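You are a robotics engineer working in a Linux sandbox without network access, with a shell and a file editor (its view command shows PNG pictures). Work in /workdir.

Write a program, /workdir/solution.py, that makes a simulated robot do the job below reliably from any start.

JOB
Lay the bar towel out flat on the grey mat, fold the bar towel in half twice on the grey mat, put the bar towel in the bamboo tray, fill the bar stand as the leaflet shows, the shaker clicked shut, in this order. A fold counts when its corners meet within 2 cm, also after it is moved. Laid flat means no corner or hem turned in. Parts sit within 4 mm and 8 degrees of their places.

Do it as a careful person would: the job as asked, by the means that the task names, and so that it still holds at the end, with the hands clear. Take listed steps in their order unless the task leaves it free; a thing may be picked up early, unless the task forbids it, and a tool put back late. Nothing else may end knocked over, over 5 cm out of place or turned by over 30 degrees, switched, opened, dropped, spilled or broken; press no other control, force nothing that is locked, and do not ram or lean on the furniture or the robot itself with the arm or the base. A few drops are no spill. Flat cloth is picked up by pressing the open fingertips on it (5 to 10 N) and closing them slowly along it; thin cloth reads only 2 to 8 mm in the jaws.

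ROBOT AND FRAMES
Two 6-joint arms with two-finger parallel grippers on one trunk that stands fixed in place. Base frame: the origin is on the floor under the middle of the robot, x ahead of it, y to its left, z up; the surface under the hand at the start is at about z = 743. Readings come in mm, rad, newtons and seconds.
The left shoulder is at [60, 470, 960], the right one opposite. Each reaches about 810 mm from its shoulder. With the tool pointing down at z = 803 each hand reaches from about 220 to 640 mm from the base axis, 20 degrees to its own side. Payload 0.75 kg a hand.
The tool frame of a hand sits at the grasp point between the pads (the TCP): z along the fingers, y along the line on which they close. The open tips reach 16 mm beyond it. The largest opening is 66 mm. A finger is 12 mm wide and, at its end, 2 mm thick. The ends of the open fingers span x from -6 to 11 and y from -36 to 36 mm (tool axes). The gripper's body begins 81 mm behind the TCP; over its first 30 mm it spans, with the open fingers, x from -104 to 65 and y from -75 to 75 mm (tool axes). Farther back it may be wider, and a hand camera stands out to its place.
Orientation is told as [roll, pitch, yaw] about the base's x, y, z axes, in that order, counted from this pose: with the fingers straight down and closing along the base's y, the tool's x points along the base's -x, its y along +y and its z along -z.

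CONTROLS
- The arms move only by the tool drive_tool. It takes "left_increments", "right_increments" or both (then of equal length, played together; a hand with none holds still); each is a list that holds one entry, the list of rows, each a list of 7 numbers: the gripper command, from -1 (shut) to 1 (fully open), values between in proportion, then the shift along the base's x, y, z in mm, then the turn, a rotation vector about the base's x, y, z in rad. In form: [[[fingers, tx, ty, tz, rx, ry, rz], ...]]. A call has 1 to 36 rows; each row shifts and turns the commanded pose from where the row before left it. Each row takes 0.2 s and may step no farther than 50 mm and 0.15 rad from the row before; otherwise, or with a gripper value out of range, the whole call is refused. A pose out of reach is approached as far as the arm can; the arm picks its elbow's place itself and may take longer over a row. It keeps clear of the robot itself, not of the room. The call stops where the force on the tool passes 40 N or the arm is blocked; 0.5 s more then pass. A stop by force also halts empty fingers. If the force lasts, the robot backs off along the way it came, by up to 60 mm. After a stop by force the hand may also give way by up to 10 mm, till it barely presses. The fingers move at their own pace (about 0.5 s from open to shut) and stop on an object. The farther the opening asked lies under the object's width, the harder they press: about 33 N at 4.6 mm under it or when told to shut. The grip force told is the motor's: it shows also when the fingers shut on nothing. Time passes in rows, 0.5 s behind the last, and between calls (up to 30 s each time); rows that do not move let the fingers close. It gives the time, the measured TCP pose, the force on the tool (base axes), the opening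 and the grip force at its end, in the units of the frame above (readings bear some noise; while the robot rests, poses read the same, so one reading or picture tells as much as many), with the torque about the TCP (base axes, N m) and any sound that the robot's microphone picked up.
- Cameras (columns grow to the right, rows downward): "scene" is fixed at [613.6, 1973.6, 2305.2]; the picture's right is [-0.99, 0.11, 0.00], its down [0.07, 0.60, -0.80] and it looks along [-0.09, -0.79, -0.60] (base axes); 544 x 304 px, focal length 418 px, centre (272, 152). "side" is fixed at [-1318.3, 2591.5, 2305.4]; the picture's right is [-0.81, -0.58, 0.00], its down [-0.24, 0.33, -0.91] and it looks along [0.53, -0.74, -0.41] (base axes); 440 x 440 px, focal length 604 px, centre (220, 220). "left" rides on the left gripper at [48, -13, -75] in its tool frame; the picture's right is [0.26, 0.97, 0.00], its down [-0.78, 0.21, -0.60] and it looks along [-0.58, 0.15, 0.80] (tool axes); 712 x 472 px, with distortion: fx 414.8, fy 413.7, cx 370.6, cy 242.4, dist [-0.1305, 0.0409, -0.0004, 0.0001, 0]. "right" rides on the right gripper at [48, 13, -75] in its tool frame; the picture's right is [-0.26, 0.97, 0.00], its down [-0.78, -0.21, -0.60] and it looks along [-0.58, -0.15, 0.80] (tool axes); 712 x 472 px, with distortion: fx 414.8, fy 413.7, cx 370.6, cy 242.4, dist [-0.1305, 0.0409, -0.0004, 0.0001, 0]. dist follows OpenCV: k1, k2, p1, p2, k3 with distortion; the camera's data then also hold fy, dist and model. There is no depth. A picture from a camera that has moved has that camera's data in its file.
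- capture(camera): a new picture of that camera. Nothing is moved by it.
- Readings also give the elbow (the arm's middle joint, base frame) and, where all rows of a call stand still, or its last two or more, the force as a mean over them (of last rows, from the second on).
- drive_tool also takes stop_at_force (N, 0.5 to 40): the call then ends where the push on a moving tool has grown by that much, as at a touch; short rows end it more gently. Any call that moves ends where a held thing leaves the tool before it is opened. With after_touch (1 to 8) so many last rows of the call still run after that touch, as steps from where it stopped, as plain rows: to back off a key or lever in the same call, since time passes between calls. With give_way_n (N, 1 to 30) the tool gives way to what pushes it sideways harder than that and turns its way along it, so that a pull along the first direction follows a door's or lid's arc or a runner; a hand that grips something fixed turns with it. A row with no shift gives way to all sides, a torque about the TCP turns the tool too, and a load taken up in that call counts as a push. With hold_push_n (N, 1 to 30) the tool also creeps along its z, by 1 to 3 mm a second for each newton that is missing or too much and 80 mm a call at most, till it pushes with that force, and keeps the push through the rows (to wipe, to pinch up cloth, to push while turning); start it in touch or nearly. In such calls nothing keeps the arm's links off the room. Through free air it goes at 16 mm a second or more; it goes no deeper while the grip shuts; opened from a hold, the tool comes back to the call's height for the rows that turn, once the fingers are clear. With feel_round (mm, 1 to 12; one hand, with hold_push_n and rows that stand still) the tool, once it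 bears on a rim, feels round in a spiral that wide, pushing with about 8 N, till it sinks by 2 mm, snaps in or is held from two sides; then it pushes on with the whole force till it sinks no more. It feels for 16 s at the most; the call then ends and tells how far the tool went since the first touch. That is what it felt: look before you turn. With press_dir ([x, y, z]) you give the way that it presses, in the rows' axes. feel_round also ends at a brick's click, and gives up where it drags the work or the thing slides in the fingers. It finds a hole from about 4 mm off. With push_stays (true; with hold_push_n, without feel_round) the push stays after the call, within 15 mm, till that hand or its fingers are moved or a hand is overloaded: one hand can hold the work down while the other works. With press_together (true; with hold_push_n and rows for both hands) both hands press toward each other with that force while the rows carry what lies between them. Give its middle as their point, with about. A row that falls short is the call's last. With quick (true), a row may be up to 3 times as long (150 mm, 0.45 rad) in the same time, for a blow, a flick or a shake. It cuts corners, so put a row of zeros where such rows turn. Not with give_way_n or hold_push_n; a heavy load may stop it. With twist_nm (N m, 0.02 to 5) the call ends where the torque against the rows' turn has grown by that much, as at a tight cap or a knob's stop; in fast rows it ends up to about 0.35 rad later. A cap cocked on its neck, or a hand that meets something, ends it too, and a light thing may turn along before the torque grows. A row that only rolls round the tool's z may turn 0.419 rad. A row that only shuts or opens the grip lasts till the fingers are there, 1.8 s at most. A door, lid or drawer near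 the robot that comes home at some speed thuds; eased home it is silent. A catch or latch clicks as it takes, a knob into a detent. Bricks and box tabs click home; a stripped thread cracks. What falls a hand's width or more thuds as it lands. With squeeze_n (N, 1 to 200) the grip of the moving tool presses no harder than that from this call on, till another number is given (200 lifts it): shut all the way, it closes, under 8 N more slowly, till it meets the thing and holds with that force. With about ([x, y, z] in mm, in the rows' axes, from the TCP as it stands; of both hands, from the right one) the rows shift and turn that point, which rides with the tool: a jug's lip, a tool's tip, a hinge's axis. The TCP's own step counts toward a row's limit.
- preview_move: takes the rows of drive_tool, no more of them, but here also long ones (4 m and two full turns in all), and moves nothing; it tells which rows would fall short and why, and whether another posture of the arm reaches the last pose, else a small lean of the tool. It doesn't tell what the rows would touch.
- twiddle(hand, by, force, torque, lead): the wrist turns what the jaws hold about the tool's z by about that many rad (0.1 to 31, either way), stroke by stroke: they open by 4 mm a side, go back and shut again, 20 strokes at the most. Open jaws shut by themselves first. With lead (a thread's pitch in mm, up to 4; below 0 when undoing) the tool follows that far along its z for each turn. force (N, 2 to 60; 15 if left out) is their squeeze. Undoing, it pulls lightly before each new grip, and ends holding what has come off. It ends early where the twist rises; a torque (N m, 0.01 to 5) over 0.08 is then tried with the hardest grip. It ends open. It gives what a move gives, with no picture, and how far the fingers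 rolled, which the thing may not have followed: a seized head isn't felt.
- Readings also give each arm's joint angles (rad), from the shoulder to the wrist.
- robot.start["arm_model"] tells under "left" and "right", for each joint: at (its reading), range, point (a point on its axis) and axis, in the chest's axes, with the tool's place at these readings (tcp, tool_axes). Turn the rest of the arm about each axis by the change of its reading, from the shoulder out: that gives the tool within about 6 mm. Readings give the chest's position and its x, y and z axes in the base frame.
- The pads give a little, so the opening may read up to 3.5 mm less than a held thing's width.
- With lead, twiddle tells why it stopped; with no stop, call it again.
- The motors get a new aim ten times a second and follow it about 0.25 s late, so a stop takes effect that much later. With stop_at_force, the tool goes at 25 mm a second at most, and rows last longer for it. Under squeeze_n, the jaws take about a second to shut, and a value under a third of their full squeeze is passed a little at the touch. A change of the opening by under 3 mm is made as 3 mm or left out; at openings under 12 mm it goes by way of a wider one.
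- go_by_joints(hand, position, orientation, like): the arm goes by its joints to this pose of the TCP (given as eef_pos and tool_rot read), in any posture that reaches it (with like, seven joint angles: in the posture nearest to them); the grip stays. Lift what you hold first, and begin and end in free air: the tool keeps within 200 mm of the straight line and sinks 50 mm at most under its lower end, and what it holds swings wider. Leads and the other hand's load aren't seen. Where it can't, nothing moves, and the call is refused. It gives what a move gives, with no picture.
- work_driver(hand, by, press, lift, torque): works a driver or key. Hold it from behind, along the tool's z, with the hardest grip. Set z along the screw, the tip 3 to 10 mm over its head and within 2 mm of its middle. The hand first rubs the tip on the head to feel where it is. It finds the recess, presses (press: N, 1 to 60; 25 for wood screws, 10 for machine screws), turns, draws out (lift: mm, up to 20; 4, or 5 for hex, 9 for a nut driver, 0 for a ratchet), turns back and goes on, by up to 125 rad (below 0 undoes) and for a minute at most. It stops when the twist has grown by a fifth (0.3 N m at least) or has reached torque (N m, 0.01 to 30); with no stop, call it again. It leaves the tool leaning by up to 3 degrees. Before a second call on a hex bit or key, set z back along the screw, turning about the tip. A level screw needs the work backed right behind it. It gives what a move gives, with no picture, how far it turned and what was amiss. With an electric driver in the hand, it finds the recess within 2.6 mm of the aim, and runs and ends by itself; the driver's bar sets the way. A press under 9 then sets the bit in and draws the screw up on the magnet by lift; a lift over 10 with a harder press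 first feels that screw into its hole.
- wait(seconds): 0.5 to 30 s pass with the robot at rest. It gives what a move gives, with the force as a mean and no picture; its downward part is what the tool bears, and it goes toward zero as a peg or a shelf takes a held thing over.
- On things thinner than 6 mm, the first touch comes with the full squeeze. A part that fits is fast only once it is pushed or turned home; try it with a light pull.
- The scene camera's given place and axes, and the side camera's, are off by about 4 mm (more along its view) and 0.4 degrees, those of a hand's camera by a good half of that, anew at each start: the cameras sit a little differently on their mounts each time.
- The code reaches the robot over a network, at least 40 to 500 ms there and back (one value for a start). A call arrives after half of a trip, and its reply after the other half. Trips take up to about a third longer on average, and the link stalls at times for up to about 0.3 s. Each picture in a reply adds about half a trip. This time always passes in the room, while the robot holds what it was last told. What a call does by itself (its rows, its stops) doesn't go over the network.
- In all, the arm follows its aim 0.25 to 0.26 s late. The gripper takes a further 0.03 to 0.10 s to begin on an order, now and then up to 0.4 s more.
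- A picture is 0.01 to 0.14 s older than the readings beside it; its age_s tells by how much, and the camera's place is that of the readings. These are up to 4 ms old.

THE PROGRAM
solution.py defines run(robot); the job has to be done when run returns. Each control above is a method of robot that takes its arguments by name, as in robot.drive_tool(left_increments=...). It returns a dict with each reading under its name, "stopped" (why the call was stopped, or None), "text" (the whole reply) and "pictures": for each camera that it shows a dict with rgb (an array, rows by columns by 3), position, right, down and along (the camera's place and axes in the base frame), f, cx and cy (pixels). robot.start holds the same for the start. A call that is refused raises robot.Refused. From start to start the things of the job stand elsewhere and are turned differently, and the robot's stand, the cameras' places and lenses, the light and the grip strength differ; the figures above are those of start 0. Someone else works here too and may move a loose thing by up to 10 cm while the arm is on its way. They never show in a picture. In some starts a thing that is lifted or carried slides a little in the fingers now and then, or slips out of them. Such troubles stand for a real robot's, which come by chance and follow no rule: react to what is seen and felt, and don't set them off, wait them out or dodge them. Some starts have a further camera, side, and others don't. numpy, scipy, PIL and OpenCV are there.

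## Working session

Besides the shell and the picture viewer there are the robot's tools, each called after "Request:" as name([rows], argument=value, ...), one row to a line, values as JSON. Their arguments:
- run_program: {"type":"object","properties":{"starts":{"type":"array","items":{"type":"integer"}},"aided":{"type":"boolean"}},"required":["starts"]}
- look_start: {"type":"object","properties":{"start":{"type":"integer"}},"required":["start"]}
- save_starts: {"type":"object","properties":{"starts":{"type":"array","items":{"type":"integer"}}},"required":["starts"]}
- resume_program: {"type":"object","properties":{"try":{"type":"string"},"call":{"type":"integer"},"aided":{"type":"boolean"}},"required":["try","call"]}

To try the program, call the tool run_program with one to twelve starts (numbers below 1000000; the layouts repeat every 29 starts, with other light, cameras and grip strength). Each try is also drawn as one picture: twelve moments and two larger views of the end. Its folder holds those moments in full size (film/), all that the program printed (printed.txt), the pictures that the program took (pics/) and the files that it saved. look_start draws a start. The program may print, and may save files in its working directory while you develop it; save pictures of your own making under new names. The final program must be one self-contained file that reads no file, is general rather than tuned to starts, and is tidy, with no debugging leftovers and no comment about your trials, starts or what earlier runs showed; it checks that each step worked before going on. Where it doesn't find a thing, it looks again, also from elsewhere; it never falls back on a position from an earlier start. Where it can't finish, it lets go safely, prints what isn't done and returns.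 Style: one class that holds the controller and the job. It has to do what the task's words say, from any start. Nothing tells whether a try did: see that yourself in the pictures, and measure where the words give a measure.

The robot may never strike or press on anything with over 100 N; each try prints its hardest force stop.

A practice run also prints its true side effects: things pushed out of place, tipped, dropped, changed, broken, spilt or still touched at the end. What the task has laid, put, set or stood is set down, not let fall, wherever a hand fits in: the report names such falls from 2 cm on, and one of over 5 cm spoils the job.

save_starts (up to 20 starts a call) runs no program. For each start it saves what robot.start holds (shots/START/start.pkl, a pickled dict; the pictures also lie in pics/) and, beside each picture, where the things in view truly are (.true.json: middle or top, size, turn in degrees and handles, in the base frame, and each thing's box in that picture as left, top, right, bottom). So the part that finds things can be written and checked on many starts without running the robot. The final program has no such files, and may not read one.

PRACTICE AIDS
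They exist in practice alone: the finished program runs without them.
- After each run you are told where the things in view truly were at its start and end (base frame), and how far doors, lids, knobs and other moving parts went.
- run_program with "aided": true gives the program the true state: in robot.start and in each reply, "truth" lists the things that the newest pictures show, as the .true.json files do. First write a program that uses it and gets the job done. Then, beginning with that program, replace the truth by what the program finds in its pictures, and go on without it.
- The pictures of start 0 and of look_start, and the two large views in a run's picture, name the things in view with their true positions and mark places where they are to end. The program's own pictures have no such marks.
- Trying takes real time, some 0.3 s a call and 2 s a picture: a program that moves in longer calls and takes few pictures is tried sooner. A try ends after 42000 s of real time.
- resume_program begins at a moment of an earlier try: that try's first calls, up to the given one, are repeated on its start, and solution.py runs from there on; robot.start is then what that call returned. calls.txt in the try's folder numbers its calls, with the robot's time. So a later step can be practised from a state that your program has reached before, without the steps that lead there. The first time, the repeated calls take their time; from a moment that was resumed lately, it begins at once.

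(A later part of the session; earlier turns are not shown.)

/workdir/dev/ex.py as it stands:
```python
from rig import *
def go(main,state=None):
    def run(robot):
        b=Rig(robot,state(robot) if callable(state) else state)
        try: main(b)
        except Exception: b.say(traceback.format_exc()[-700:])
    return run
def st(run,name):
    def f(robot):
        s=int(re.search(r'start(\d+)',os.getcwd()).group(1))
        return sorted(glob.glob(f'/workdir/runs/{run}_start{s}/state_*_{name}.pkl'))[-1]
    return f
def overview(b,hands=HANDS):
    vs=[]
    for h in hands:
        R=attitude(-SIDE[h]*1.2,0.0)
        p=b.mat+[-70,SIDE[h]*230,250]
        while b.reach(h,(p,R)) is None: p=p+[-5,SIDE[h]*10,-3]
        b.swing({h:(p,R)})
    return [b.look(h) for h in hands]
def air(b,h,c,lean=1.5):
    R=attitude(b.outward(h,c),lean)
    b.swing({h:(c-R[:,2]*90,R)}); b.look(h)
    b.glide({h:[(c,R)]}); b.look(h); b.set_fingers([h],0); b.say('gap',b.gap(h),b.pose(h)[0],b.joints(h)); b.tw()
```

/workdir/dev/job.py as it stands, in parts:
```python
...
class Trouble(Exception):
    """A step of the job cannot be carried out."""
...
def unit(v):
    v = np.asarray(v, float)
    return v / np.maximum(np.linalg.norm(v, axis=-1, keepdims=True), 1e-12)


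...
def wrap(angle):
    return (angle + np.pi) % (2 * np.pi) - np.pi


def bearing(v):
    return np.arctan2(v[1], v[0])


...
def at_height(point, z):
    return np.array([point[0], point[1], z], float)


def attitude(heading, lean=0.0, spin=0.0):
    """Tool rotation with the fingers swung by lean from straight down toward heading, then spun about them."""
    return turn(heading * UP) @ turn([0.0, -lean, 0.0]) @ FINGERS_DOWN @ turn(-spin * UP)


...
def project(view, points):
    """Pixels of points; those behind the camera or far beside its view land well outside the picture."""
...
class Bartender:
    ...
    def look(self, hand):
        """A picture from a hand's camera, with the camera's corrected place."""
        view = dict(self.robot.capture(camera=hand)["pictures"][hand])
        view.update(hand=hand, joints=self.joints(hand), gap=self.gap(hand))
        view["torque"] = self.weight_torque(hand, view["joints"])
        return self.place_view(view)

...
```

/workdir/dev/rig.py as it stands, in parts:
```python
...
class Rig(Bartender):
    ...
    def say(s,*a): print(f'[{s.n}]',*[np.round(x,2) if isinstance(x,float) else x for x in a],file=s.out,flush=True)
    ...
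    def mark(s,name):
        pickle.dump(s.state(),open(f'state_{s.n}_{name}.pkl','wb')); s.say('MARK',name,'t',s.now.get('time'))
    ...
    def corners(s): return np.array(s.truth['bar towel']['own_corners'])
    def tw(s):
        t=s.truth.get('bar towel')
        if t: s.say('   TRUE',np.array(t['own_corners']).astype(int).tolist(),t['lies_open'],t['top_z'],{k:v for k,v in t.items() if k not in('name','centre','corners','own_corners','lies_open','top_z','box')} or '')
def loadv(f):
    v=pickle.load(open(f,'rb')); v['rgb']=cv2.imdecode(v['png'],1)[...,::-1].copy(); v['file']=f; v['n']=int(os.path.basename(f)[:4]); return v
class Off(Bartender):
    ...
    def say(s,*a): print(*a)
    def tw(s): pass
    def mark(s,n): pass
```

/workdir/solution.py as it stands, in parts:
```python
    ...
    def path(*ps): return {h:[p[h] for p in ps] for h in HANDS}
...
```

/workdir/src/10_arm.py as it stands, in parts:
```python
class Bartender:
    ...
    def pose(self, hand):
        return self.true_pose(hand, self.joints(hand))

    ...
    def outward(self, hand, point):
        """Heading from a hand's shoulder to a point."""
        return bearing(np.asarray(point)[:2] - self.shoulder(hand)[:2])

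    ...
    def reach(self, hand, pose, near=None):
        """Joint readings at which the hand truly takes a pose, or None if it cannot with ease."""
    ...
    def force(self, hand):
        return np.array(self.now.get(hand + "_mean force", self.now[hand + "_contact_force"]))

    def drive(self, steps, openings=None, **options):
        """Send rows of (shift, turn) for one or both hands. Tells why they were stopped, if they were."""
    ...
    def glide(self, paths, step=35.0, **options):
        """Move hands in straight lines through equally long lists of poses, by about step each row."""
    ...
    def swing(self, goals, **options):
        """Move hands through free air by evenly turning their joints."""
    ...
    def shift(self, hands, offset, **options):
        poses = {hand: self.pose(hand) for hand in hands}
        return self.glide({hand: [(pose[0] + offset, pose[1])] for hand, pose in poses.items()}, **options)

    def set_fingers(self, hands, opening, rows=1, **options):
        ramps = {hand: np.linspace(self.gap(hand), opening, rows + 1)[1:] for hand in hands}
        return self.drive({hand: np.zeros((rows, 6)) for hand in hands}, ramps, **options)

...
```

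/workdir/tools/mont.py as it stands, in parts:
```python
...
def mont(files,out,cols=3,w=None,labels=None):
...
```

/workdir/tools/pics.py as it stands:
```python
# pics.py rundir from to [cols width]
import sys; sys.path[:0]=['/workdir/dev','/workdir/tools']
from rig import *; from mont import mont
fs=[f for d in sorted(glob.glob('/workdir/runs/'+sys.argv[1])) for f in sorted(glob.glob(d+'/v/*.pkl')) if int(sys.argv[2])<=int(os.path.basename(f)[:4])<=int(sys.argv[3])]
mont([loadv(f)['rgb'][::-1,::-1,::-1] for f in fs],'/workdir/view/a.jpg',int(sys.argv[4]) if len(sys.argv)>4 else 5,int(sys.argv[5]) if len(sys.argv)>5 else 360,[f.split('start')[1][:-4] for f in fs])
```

View /workdir/view/a.jpg

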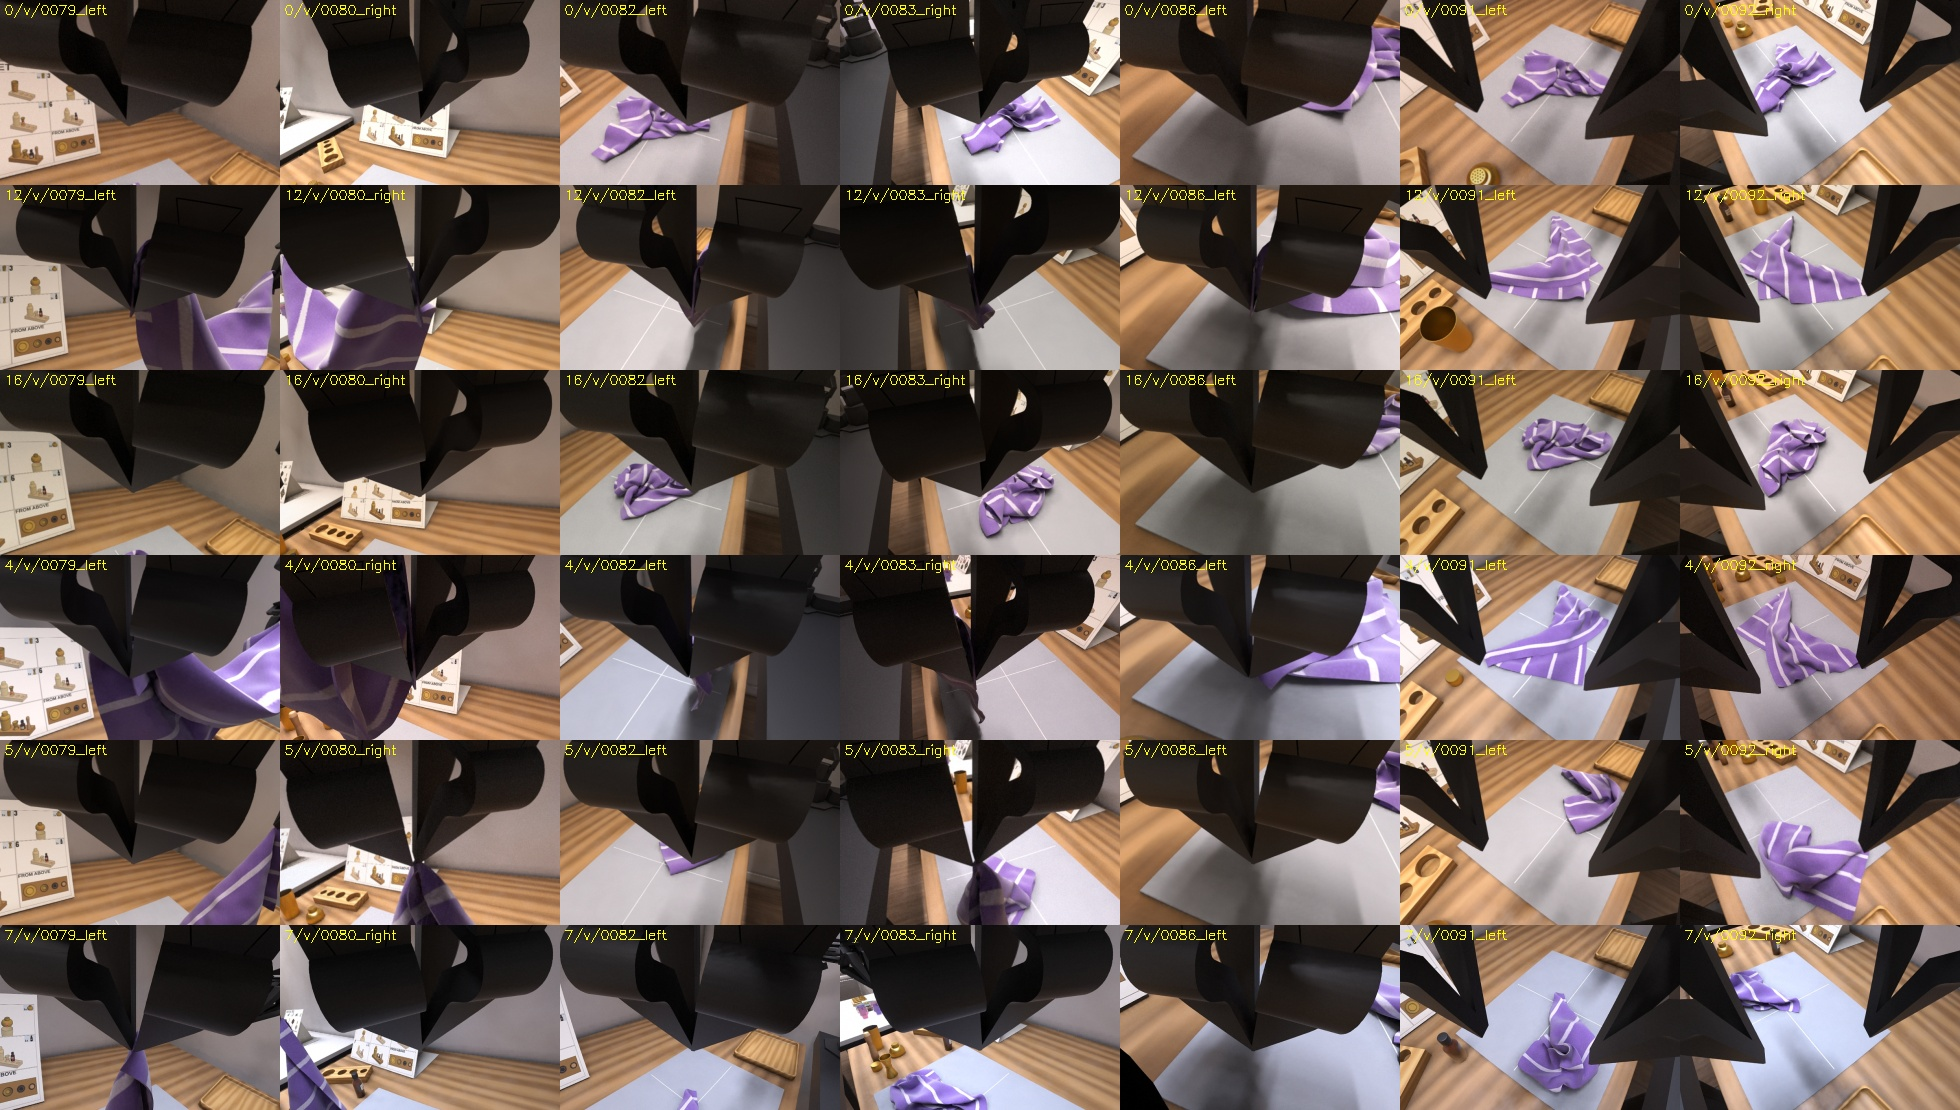

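```bash
cd /workdir && python3 tools/pics.py '008_start*' 63 77 6 320; for s in 4 12; do cut -c1-150 runs/008_start$s/out.txt; done
```

```text
[54] MARK cal t 66.9
[54] off [-3.1 -7.1  0. ] ['bar towel', 'grey mat', 'towel tray', 'bamboo bar stand', 'gold shaker tin', 'gold jigger', 'small bitters bottle', 'woode
[63]    TRUE [[379, 22, 981], [446, 44, 1147], [422, -21, 1270], [438, -36, 1056]] 0.12 1276.0 
[68] gap 0.9 [375.4  14.2 998.8] [ 1.   0.3  2.1 -0.  -0.7 -0. ]
[68]    TRUE [[389, -6, 982], [442, 43, 1147], [422, -21, 1271], [440, -41, 1056]] 0.12 1277.0 
[72]    TRUE [[438, 23, 1267], [432, 57, 1121], [502, 19, 922], [380, 47, 994]] 0.13 1309.0 
[72] MARK hang t 96.3
[77] gap 1.6 [500.7  12.6 941.2] [ 0.8  0.6  1.6  0.1 -0.6 -0. ]
[77]    TRUE [[439, 24, 1267], [427, 57, 1122], [515, 33, 926], [388, 67, 996]] 0.11 1309.0 
[80]    TRUE [[347, 156, 1050], [370, 121, 898], [348, -128, 1054], [296, -132, 996]] 0.23 1147.0 
[83]    TRUE [[261, 203, 970], [265, 102, 770], [277, -169, 977], [292, -106, 803]] 0.24 1019.0 
[83] MARK W t 106.6
[86]    TRUE [[497, 208, 752], [303, 117, 744], [518, -167, 753], [332, -102, 752]] 0.44 795.0 
[92]    TRUE [[497, 207, 745], [304, 117, 744], [517, -176, 744], [332, -102, 752]] 0.46 786.0 
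[92] MARK laid t 117.3
[54] MARK cal t 64.7
[54] off [7.6 2.4 0. ] ['bar towel', 'grey mat', 'towel tray', 'bamboo bar stand', 'gold shaker tin', 'gold jigger', 'small bitters bottle', 'wooden m
[63]    TRUE [[474, 9, 1000], [467, -37, 1157], [451, 41, 1209], [420, -73, 1125]] 0.13 1276.0 
[68] gap 1.4 [ 480.3    8.8 1019.8] [ 0.8  0.4  1.8  0.  -0.5 -0.1]
[68]    TRUE [[482, -2, 1004], [468, -38, 1158], [450, 40, 1209], [419, -72, 1125]] 0.13 1276.0 
[72]    TRUE [[427, 26, 1269], [412, 14, 1068], [350, -17, 912], [421, 24, 1002]] 0.12 1317.0 
[72] MARK hang t 93.8
[77] gap 1.9 [361.  -13.4 933.2] [ 1.   0.4  2.1 -0.  -0.7 -0. ]
[77]    TRUE [[426, 27, 1270], [419, 6, 1070], [359, -9, 910], [435, 16, 1003]] 0.11 1318.0 
[80]    TRUE [[348, 172, 1062], [376, 44, 887], [338, -140, 1052], [393, -12, 853]] 0.21 1111.0 
[83]    TRUE [[278, 209, 981], [311, 75, 780], [278, -178, 986], [305, -30, 772]] 0.23 1017.0 
[83] MARK W t 103.3
[86]    TRUE [[520, 203, 766], [322, 79, 744], [513, -178, 755], [314, -35, 747]] 0.41 806.0 
[92]    TRUE [[534, 200, 744], [322, 79, 744], [528, -175, 747], [314, -35, 747]] 0.44 789.0 
[92] MARK laid t 114.6
```

View /workdir/view/a.jpg

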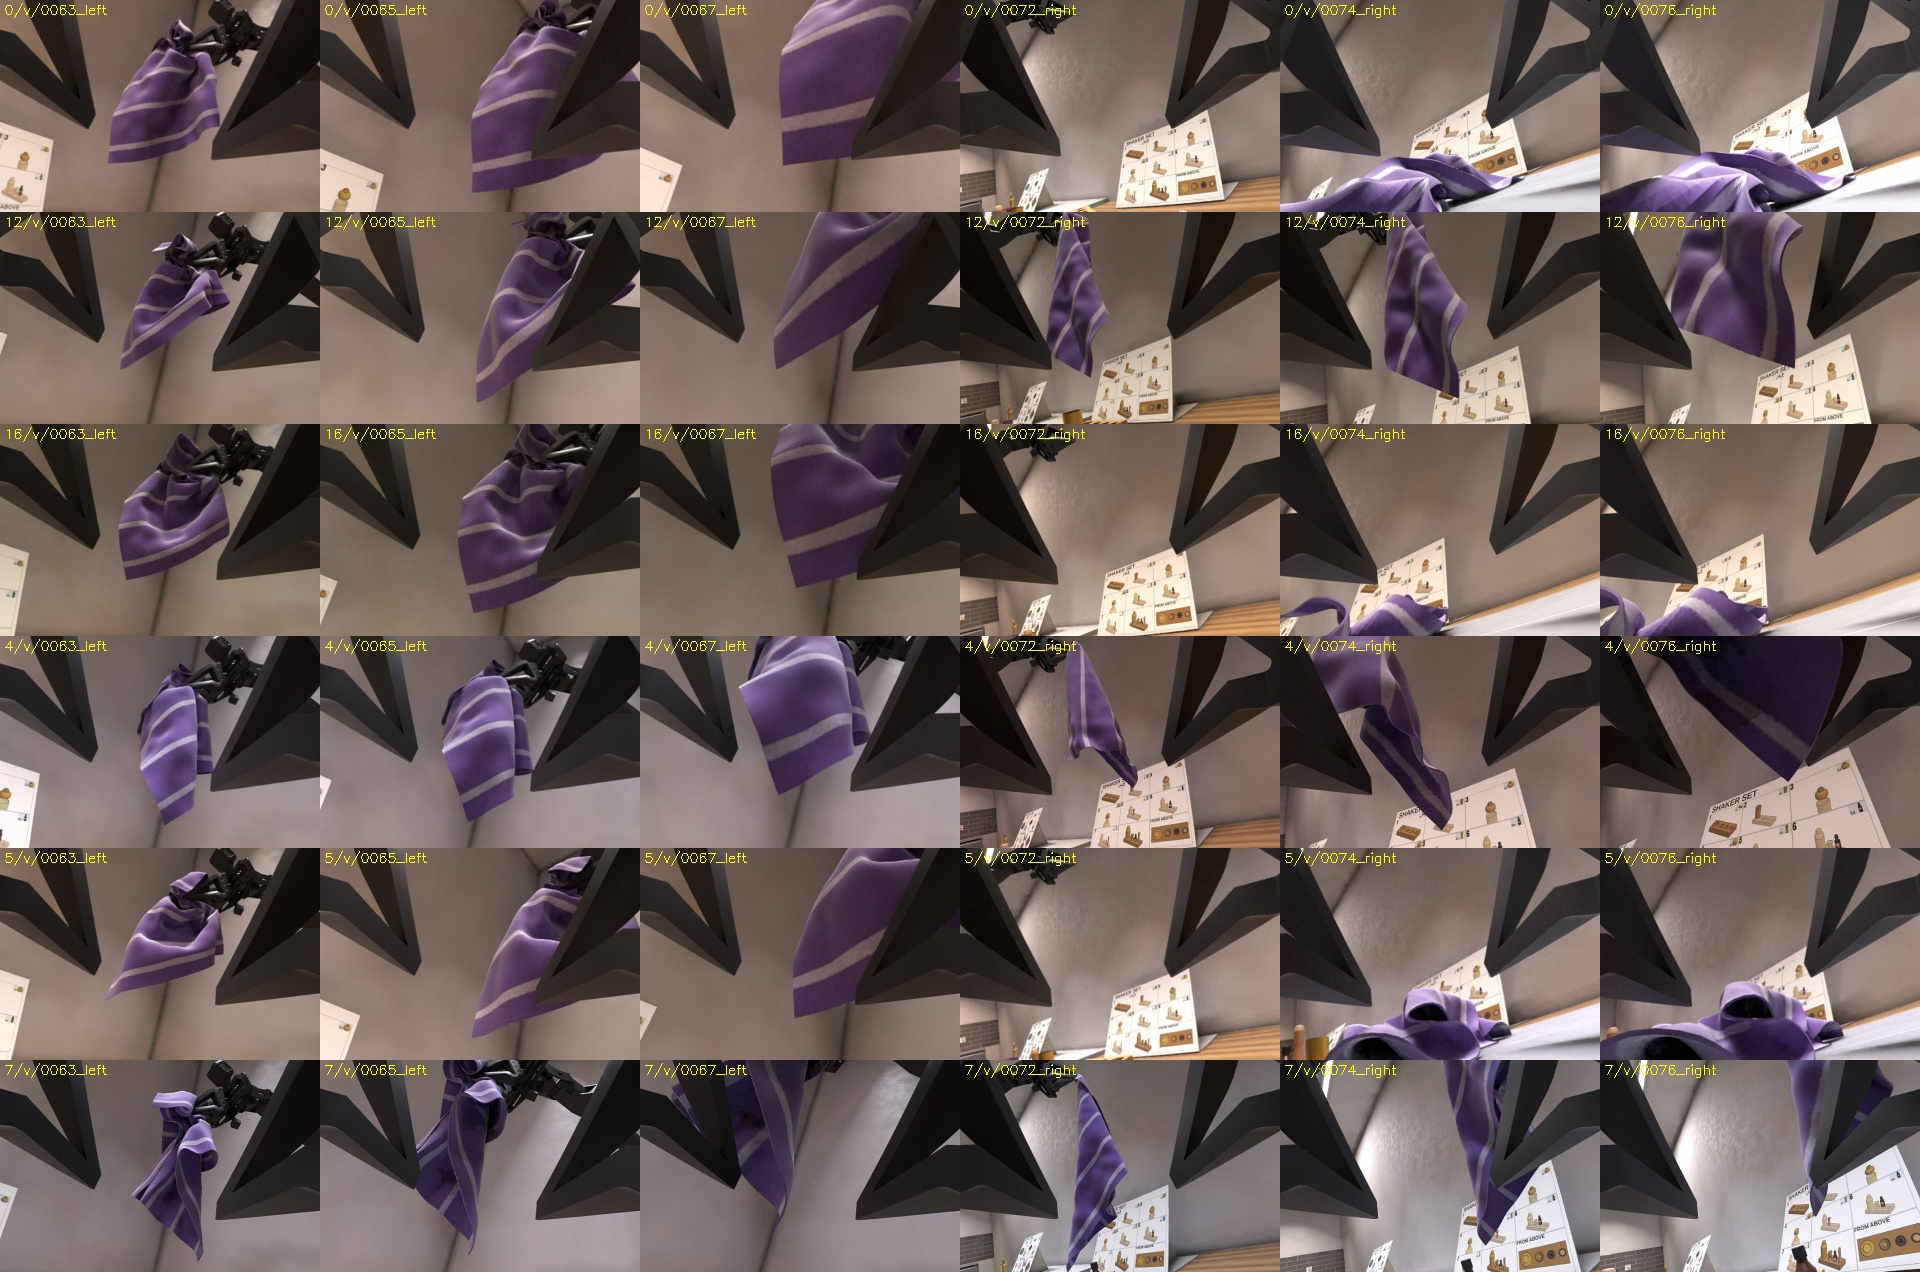

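```bash
cd /workdir
cat > tools/ortho.py <<'E'
# ortho.py RUNGLOB from to [cols width]
import sys; sys.path[:0]=['/workdir/dev','/workdir/tools']
from rig import *; from mont import mont
def ortho(v,c,half=(230,290),z=744):
    X,Y=np.meshgrid(c[0]+half[0]-np.arange(2*half[0]),c[1]+half[1]-np.arange(2*half[1]),indexing='ij')
    p=project(v,np.dstack([X,Y,X*0+z])).astype(np.float32)
    return cv2.remap(v['rgb'],p[...,0],p[...,1],cv2.INTER_LINEAR)
if __name__=='__main__':
    ims=[];L=[]
    for d in sorted(glob.glob('/workdir/runs/'+sys.argv[1])):
        b=Off(d)
        for f in sorted(glob.glob(d+'/v/*.pkl')):
            if int(sys.argv[2])<=int(os.path.basename(f)[:4])<=int(sys.argv[3]):
                v=loadv(f)
                if v['gap']>50 and v['eye'][2]>1000: ims.append(ortho(v,b.mat)[...,::-1]); L.append(f.split('start')[1][:-4])
    mont(ims,'/workdir/view/a.jpg',int(sys.argv[4]) if len(sys.argv)>4 else 4,int(sys.argv[5]) if len(sys.argv)>5 else 400,L)
E
python3 tools/ortho.py '008_start[41]*' 90 92 4 400
```

```text
(no output)
```

View /workdir/view/a.jpg

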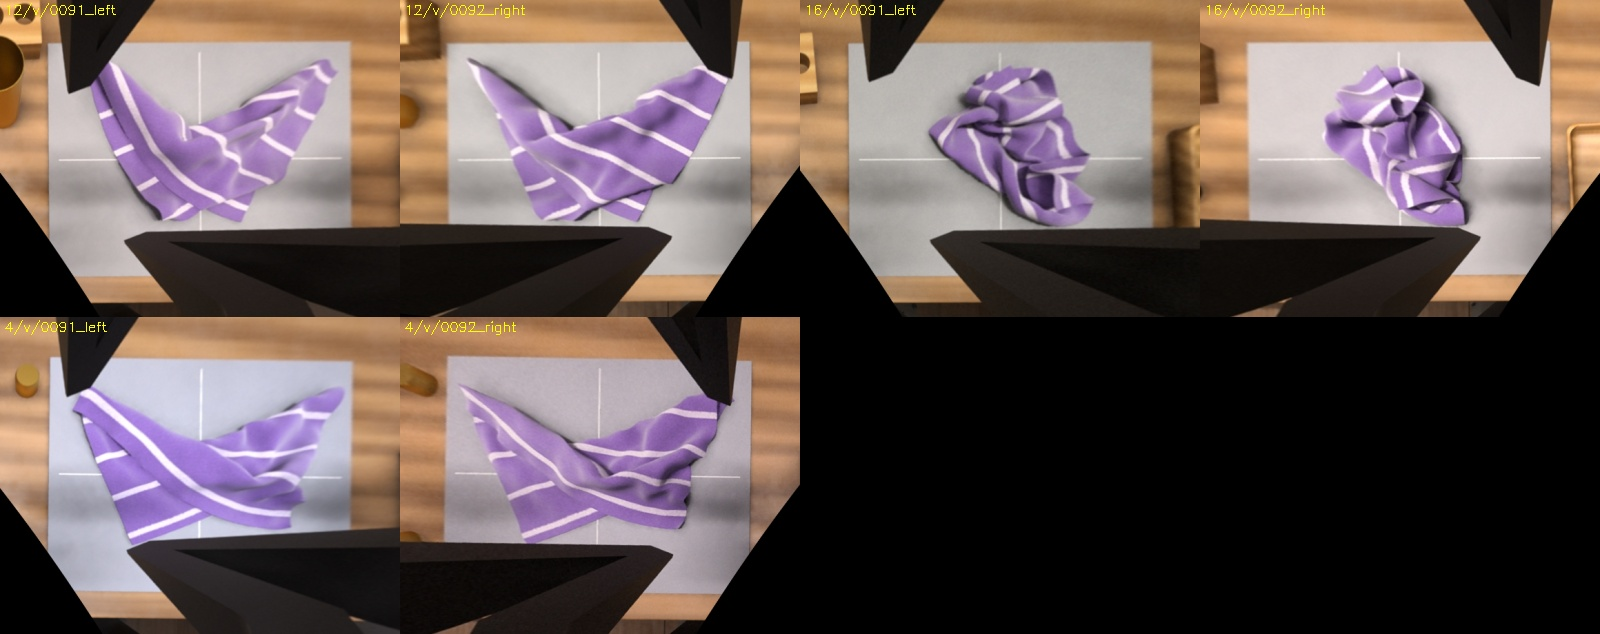

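```bash
cd /workdir && cat >> dev/ex.py <<'E'
def overview(b,hands=HANDS):
    g={}
    for h in hands:
        R=attitude(-SIDE[h]*1.57,0.0)
        p=b.mat+[-70,SIDE[h]*290,340]
        while b.reach(h,(p,R)) is None: p=p+[0,SIDE[h]*8,-5]
        g[h]=(p,R)
    b.opening={h:66 for h in HANDS}
    b.swing(g)
    return [b.look(h) for h in hands]
def tippose(b,h,p,closing,minlean=0.0,both_ways=True):
    o=b.outward(h,p); hd=closing+np.pi/2
    if abs(wrap(hd-o))>np.pi/2: hd+=np.pi
    for lean in np.arange(minlean,0.8,0.05):
        R=attitude(hd,lean); t=TIP+[min(5,lean*50),0,0]
        if b.reach(h,(p-R@t-[0,0,12],R)) is not None and b.reach(h,(p-R@t+[0,0,60],R)) is not None: return p-R@t,R
    raise Trouble('tippose')
def pinch(b,goals,w=36,push=6,rows=6):
    for h in goals: b.opening[h]=w
    b.swing({h:(p+[0,0,60],R) for h,(p,R) in goals.items()})
    b.glide({h:[(p+[0,0,10],R)] for h,(p,R) in goals.items()},step=25)
    b.glide({h:[(p+[0,0,2],R)] for h,(p,R) in goals.items()},step=25)
    for h in goals: b.say('pre',h,b.pose(h)[0]-goals[h][0],b.force(h))
    b.drive({h:np.zeros((5,6)) for h in goals},hold_push_n=push,press_dir=[0,0,-1])
    for h in goals: b.say('push',h,b.pose(h)[0]-goals[h][0],b.force(h))
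    b.drive({h:np.zeros((rows+1,6)) for h in goals},{h:np.r_[np.linspace(w,0,rows+1)[1:],0] for h in goals},hold_push_n=push,press_dir=[0,0,-1])
    for h in goals: b.say('shut',h,b.pose(h)[0]-goals[h][0],b.force(h),b.gap(h))
    b.say(b.now['text'][-300:])
def path(*ps): return {h:[p[h] for p in ps] for h in ps[0]}
E
cat > solution.py <<'E'
import sys; sys.path.insert(0,'/workdir/dev')
from ex import *
def main(b):
    overview(b); cs=b.corners()+b.off
    bis={12:((-.75,-.65),(.9,.35)),4:((0,-1),(.7,.7))}[b.start_no]
    g={}
    for h,i,d in zip(HANDS,(0,3),bis):
        d=unit([*d,0]); g[h]=tippose(b,h,at_height(cs[i]+27*d,744),bearing(d)+np.pi/2)
    pinch(b,g); b.look('left'); b.look('right'); b.tw()
    b.shift(HANDS,[0,0,60]); b.look('left'); b.look('right'); b.tw(); b.say(b.gap('left'),b.gap('right'))
    def both(x,half,z,hd,lean): return {h:(np.array([x,b.mat[1]+SIDE[h]*half,z]),attitude(-SIDE[h]*hd,lean)) for h in HANDS}
    x=b.mat[0]
    b.glide(path(both(x,135,1050,0.8,0.3),both(x+100,140,1050,0.8,0.4))); b.look('left'); b.look('right'); b.tw(); b.say(b.gap('left'),b.gap('right'))
    b.robot.capture(camera='scene')
    b.glide(path(both(x+130,140,1010,0.8,0.5),both(x-60,140,810,0.8,0.3),both(x-110,140,775,0.8,0.3)),step=25); b.look('left'); b.tw()
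    b.set_fingers(HANDS,40); b.shift(HANDS,[0,0,80])
    overview(b); b.tw(); b.mark('flat')
run=go(main,st('008','laid'))
E
```

```text
(no output)
```

Request:
resume_program(try="008_start12", call=92, aided=true)

```text
start 12: the program ran to its end; ended at 148 s after 24 calls; force stops 0; side effects: none; picture: runs/009_start12/film.png
truly, at the start (base frame, mm): bar towel middle [618.0, -342.0, 762.0], its own corners [[626.0, -412.0, 741.0], [721.0, -370.0, 745.0], [711.0, -289.0, 757.0], [519.0, -365.0, 741.0]], 18% lying open; grey mat top [406.0, 20.0, 743.0], turned -90.0 degrees; towel tray top [343.0, -411.0, 746.0], turned -89.0 degrees; bamboo bar stand middle [589.0, 363.0, 755.0], turned -87.0 degrees; gold shaker tin middle [474.0, 308.0, 790.0], turned -176.0 degrees; gold jigger middle [275.0, 578.0, 777.0], turned 95.0 degrees; small bitters bottle middle [359.0, 334.0, 785.0], turned 52.0 degrees; wooden muddler middle [289.0, 446.0, 802.0], turned -124.0 degrees; gold strainer dome middle [389.0, 466.0, 764.0], turned 32.0 degrees; gold shaker cap middle [304.0, 512.0, 751.0], turned -111.0 degrees
truly, at the end (base frame, mm): bar towel middle [437.0, 135.0, 755.0], its own corners [[302.0, 118.0, 744.0], [520.0, 214.0, 775.0], [465.0, -60.0, 747.0], [420.0, 201.0, 744.0]], 36% lying open; grey mat top [406.0, 20.0, 743.0], turned -90.0 degrees; towel tray top [343.0, -411.0, 746.0], turned -89.0 degrees; bamboo bar stand middle [589.0, 363.0, 755.0], turned -87.0 degrees; gold shaker tin middle [477.0, 308.0, 790.0], turned -168.0 degrees; gold jigger middle [275.0, 578.0, 777.0], turned 95.0 degrees; small bitters bottle middle [359.0, 334.0, 785.0], turned 52.0 degrees; wooden muddler middle [289.0, 446.0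, 802.0], turned -124.0 degrees; gold strainer dome middle [389.0, 466.0, 764.0], turned 32.0 degrees; gold shaker cap middle [304.0, 512.0, 751.0], turned -111.0 degrees; bamboo tray middle [343.0, -411.0, 751.0], turned -89.0 degrees
```

Request:
resume_program(try="008_start4", call=92, aided=true)

```text
start 4: the program ran to its end; ended at 145 s after 24 calls; force stops 0; side effects: none; picture: runs/010_start4/film.png
truly, at the start (base frame, mm): bar towel middle [574.0, -377.0, 762.0], its own corners [[602.0, -438.0, 741.0], [679.0, -386.0, 752.0], [619.0, -339.0, 783.0], [503.0, -465.0, 741.0]], 20% lying open; grey mat top [406.0, 20.0, 743.0], turned -90.0 degrees; towel tray top [351.0, -410.0, 746.0], turned -87.0 degrees; bamboo bar stand middle [532.0, 439.0, 755.0], turned -79.0 degrees; gold shaker tin middle [321.0, 516.0, 790.0], turned 97.0 degrees; gold jigger middle [304.0, 293.0, 777.0], turned -1.0 degrees; small bitters bottle middle [261.0, 349.0, 785.0], turned -117.0 degrees; wooden muddler middle [323.0, 364.0, 802.0], turned -93.0 degrees; gold strainer dome middle [423.0, 384.0, 764.0], turned 87.0 degrees; gold shaker cap middle [534.0, 273.0, 751.0], turned 31.0 degrees; bamboo tray middle [351.0, -410.0, 751.0], turned -87.0 degrees
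truly, at the end (base frame, mm): bar towel middle [462.0, 116.0, 756.0], its own corners [[279.0, 180.0, 758.0], [527.0, 128.0, 769.0], [471.0, -38.0, 744.0], [466.0, 175.0, 744.0]], 33% lying open; grey mat top [406.0, 20.0, 743.0], turned -90.0 degrees; towel tray top [351.0, -410.0, 746.0], turned -87.0 degrees; bamboo bar stand middle [532.0, 439.0, 755.0], turned -79.0 degrees; gold shaker tin middle [321.0, 516.0, 790.0], turned 97.0 degrees; gold jigger middle [304.0, 293.0, 777.0], turned -1.0 degrees; small bitters bottle middle [261.0, 349.0, 785.0], turned -117.0 degrees; wooden muddler middle [323.0, 364.0, 802.0], turned -93.0 degrees; gold strainer dome middle [423.0, 384.0, 764.0], turned 87.0 degrees; gold shaker cap middle [534.0, 273.0, 751.0], turned 31.0 degrees; bamboo tray middle [351.0, -410.0, 751.0], turned -87.0 degrees
```

```bash
cd /workdir; for s in 009_start12 010_start4; do cut -c1-200 runs/$s/out.txt; grep -i -E "stop|short|left the|block" runs/$s/moves.txt | cut -c1-400; done; python3 tools/pics.py '0[01][09]_start*' 92 120 6 320
```

```text
[98] pre left [ 1.6 -0.9  2.5] [-0.2 -0.6  2.3]
[98] pre right [0.1 0.5 1.1] [ 0.5 -0.1  2. ]
[99] push left [ 2.3 -1.5  1.7] [-2.4  1.   7. ]
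[99] push right [0.3 0.7 0.1] [-1.7 -1.8  7.7]
[100] shut left [ 3.2 -3.7  2.1] [-1.  -0.4  7.7] 1.5
[100] shut right [ 2.8 -1.2 -0.1] [1.1 0.3 8.8] 5.4
[100] w: [210.0, -246.1, 1103.9]
left joints allow a turn about the tool's z of: [4.189, -1.745]
right joints allow a turn about the tool's z of: [2.443, -3.491]
chest position: [-0.1, -0.1, 960.0]
chest axes: [[1.0, 0.0, 0.0002], [0.0, 1.0, 0.0001], [-0.0002, -0.0001, 1.0]]
head pan, tilt: [0.066, 0.939]
[102]    TRUE [[538, 198, 744], [322, 79, 744], [522, -178, 744], [318, -33, 757]] 0.43 791.0 
[105]    TRUE [[522, 213, 766], [322, 79, 744], [522, -178, 744], [312, -41, 747]] 0.44 798.0 
[105] 1.5 0.0
[108]    TRUE [[530, 130, 1025], [513, 185, 766], [461, -62, 744], [420, 201, 744]] 0.26 1034.0 
[108] 1.5 0.0
[111]    TRUE [[312, 118, 761], [518, 216, 772], [465, -60, 747], [420, 201, 744]] 0.34 795.0 
[116]    TRUE [[302, 118, 744], [520, 214, 775], [465, -60, 747], [420, 201, 744]] 0.36 793.0 
[116] MARK flat t 147.2
103 drive_tool {} t 133.8 real 5 ('l', 3, [515.5, 188.9, 803.2], [-0.7, -1.0, -3.0], 1.5) ('r', 3, [346.8, -37.1, 807.9], [-0.4, -1.4, -2.5], 0.0) stopped in row 3 (right hand): the held thing left the tool; the commanded pose is now the measured one 
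[98] pre left [1.8 0.  2.6] [-1.7  0.4  6.7]
[98] pre right [1.1 0.5 1.9] [0.5 1.2 2. ]
[99] push left [1.8 0.1 2.4] [-1.4  1.4  6.9]
[99] push right [1.3 0.9 1.3] [-1.2 -2.   8.7]
[100] shut left [1.2 1.8 2.5] [ 1.4 -0.3  8.8] 2.2
[100] shut right [1.1 0.1 1.5] [1.4 1.9 8.8] 0.0
[100] , 1.504, 0.04, 0.864, 0.099]
right_elbow: [207.0, -275.9, 1145.0]
left joints allow a turn about the tool's z of: [2.094, -4.014]
right joints allow a turn about the tool's z of: [2.967, -3.142]
chest position: [-0.3, 0.1, 960.1]
chest axes: [[1.0, 0.0, 0.0002], [0.0, 1.0, 0.0], [-0.0002, 0.0, 1.0]]
[102]    TRUE [[497, 201, 762], [307, 111, 744], [517, -176, 744], [329, -84, 758]] 0.44 791.0 
[105]    TRUE [[492, 204, 814], [307, 111, 744], [517, -176, 744], [323, -92, 757]] 0.45 814.0 
[105] 2.2 0.0
[108]    TRUE [[488, 179, 1046], [563, 149, 828], [470, -39, 744], [467, 174, 751]] 0.2 1056.0 
[108] 2.2 0.0
[111]    TRUE [[280, 172, 766], [523, 127, 771], [471, -38, 744], [466, 175, 744]] 0.32 788.0 
[116]    TRUE [[279, 180, 758], [527, 128, 769], [471, -38, 744], [466, 175, 744]] 0.33 787.0 
[116] MARK flat t 144.4
```

View /workdir/view/a.jpg

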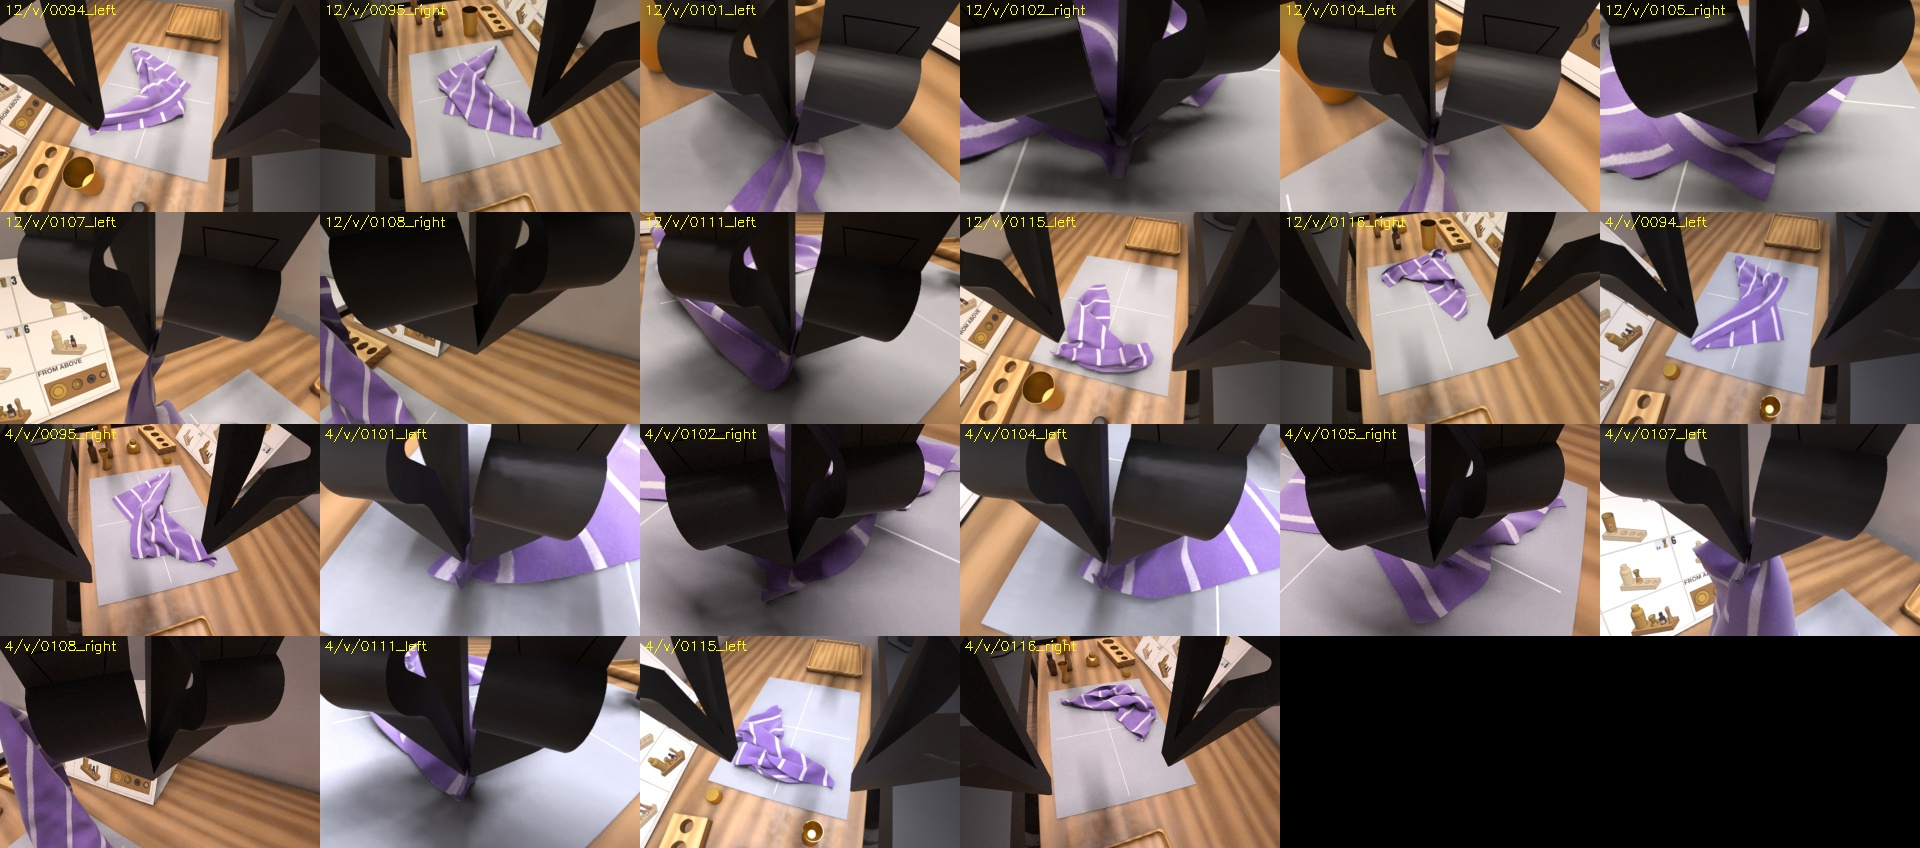

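```bash
cd /workdir && python3 - <<'E'
import json,glob,numpy as np
for s in range(20):
    T={}
    for f in glob.glob(f'shots/{s}/pics/*.true.json'):
        for t in json.load(open(f))['things']: T[t['name']]=t
    m=np.array(T['grey mat']['top']); tr=np.array(T['towel tray']['top'])
    P={k.split()[-1]:v for k,v in T.items() if 'foot_top_z' in v and k not in('leaflet','bamboo tray')}
    near=sorted((int(v['centre'][1]-v['size'][0]/2-m[1]),k,int(v['centre'][0]-m[0])) for k,v in P.items())[:3]
    print(s,m[:2],'tray',(tr-m)[:2],'towel',(np.array(T['bar towel']['centre']))[:2],near,T.get('leaflet',{}).get('centre',[0,0])[:2])
E
python3 - <<'E'
import sys; sys.path[:0]=['/workdir/dev','/workdir/tools']
from rig import *; from mont import mont
ims=[]
for s in (0,4,5,7,12,16):
    for n in ('0057_right','0091_left','0092_right'):
        v=loadv(f'/workdir/runs/008_start{s}/v/{n}.pkl'); im=np.log(cv2.GaussianBlur(v['rgb'].astype(np.float32),(0,0),0.8)+15)
        p=im[...,0]+im[...,2]-2*im[...,1]
        ims+= [v['rgb'][::-1,::-1,::-1],cv2.applyColorMap(np.clip(p*200+50,0,255).astype(np.uint8),cv2.COLORMAP_JET)[::-1,::-1]]
        print(s,n,np.percentile(p[p>0.3],[10,50,90]).round(2).tolist())
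mont(ims,'/workdir/view/a.jpg',6,300)
E
```

```text
0 [456. -30.] tray [ -64. -383.] towel [ 674. -397.] [(261, 'dome', -9), (277, 'jigger', -99), (336, 'stand', 141)] [0, 0]
1 [456. -30.] tray [ -67. -413.] towel [ 650. -393.] [(237, 'stand', 84), (296, 'jigger', -185), (298, 'bottle', -85)] [0, 0]
2 [456.  20.] tray [ -47. -426.] towel [ 650. -303.] [(229, 'stand', 129), (254, 'dome', -124), (331, 'bottle', -32)] [0, 0]
3 [456. -30.] tray [ -78. -406.] towel [ 665. -371.] [(293, 'bottle', -101), (320, 'dome', -18), (322, 'cap', 88)] [0, 0]
4 [406.  20.] tray [ -55. -430.] towel [ 574. -377.] [(236, 'cap', 128), (255, 'jigger', -102), (309, 'stand', 126)] [0, 0]
5 [456. -30.] tray [ -63. -419.] towel [ 648. -414.] [(255, 'stand', 149), (268, 'jigger', -119), (338, 'dome', 43)] [0, 0]
6 [406.  20.] tray [ -82. -421.] towel [ 617. -292.] [(246, 'cap', 74), (273, 'jigger', -148), (277, 'stand', 176)] [0, 0]
7 [406. -30.] tray [ -75. -401.] towel [ 628. -363.] [(235, 'bottle', 114), (247, 'jigger', -101), (295, 'stand', 154)] [0, 0]
8 [456. -30.] tray [ -52. -422.] towel [ 627. -422.] [(158, 'stand', 136), (292, 'jigger', -168), (306, 'tin', -71)] [0, 0]
9 [456. -30.] tray [ -66. -403.] towel [ 655. -443.] [(247, 'stand', 167), (270, 'cap', 28), (312, 'jigger', -49)] [0, 0]
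10 [456. -30.] tray [ -64. -426.] towel [ 662. -362.] [(223, 'cap', -123), (261, 'stand', 137), (266, 'dome', -16)] [0, 0]
11 [456. -30.] tray [ -68. -393.] towel [ 650. -357.] [(241, 'cap', -40), (271, 'stand', 138), (328, 'tin', -40)] [0, 0]
12 [406.  20.] tray [ -63. -431.] towel [ 618. -342.] [(233, 'stand', 183), (259, 'tin', 68), (298, 'bottle', -47)] [0, 0]
13 [456.  20.] tray [ -64. -409.] towel [ 665. -334.] [(194, 'jigger', -197), (247, 'stand', 126), (266, 'dome', -52)] [0, 0]
14 [456. -30.] tray [ -70. -428.] towel [ 628. -347.] [(249, 'stand', 146), (263, 'bottle', -119), (298, 'jigger', -45)] [0, 0]
15 [406. -80.] tray [ -50. -392.] towel [ 577. -488.] [(269, 'dome', -66), (291, 'stand', 145), (303, 'muddler', 1)] [0, 0]
16 [456. -30.] tray [ -60. -380.] towel [ 637. -445.] [(241, 'jigger', -168), (268, 'stand', 114), (290, 'bottle', -46)] [0, 0]
17 [406. -30.] tray [ -68. -428.] towel [ 609. -342.] [(268, 'cap', -12), (270, 'stand', 126), (333, 'jigger', -144)] [0, 0]
0 0057_right [0.43, 0.65, 0.75]
0 0091_left [0.42, 0.65, 0.77]
0 0092_right [0.41, 0.66, 0.76]
4 0057_right [0.44, 0.69, 0.8]
4 0091_left [0.46, 0.72, 0.78]
4 0092_right [0.43, 0.66, 0.79]
5 0057_right [0.44, 0.69, 0.78]
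5 0091_left [0.38, 0.61, 0.74]
5 0092_right [0.46, 0.72, 0.79]
7 0057_right [0.45, 0.68, 0.78]
7 0091_left [0.46, 0.72, 0.8]
7 0092_right [0.4, 0.67, 0.79]
12 0057_right [0.39, 0.6, 0.71]
12 0091_left [0.4, 0.63, 0.73]
12 0092_right [0.43, 0.65, 0.72]
16 0057_right [0.39, 0.6, 0.72]
16 0091_left [0.38, 0.58, 0.71]
16 0092_right [0.39, 0.6, 0.73]Traceback (most recent call last):
  File "<stdin>", line 6, in <module>
KeyError: 'towel tray'
```

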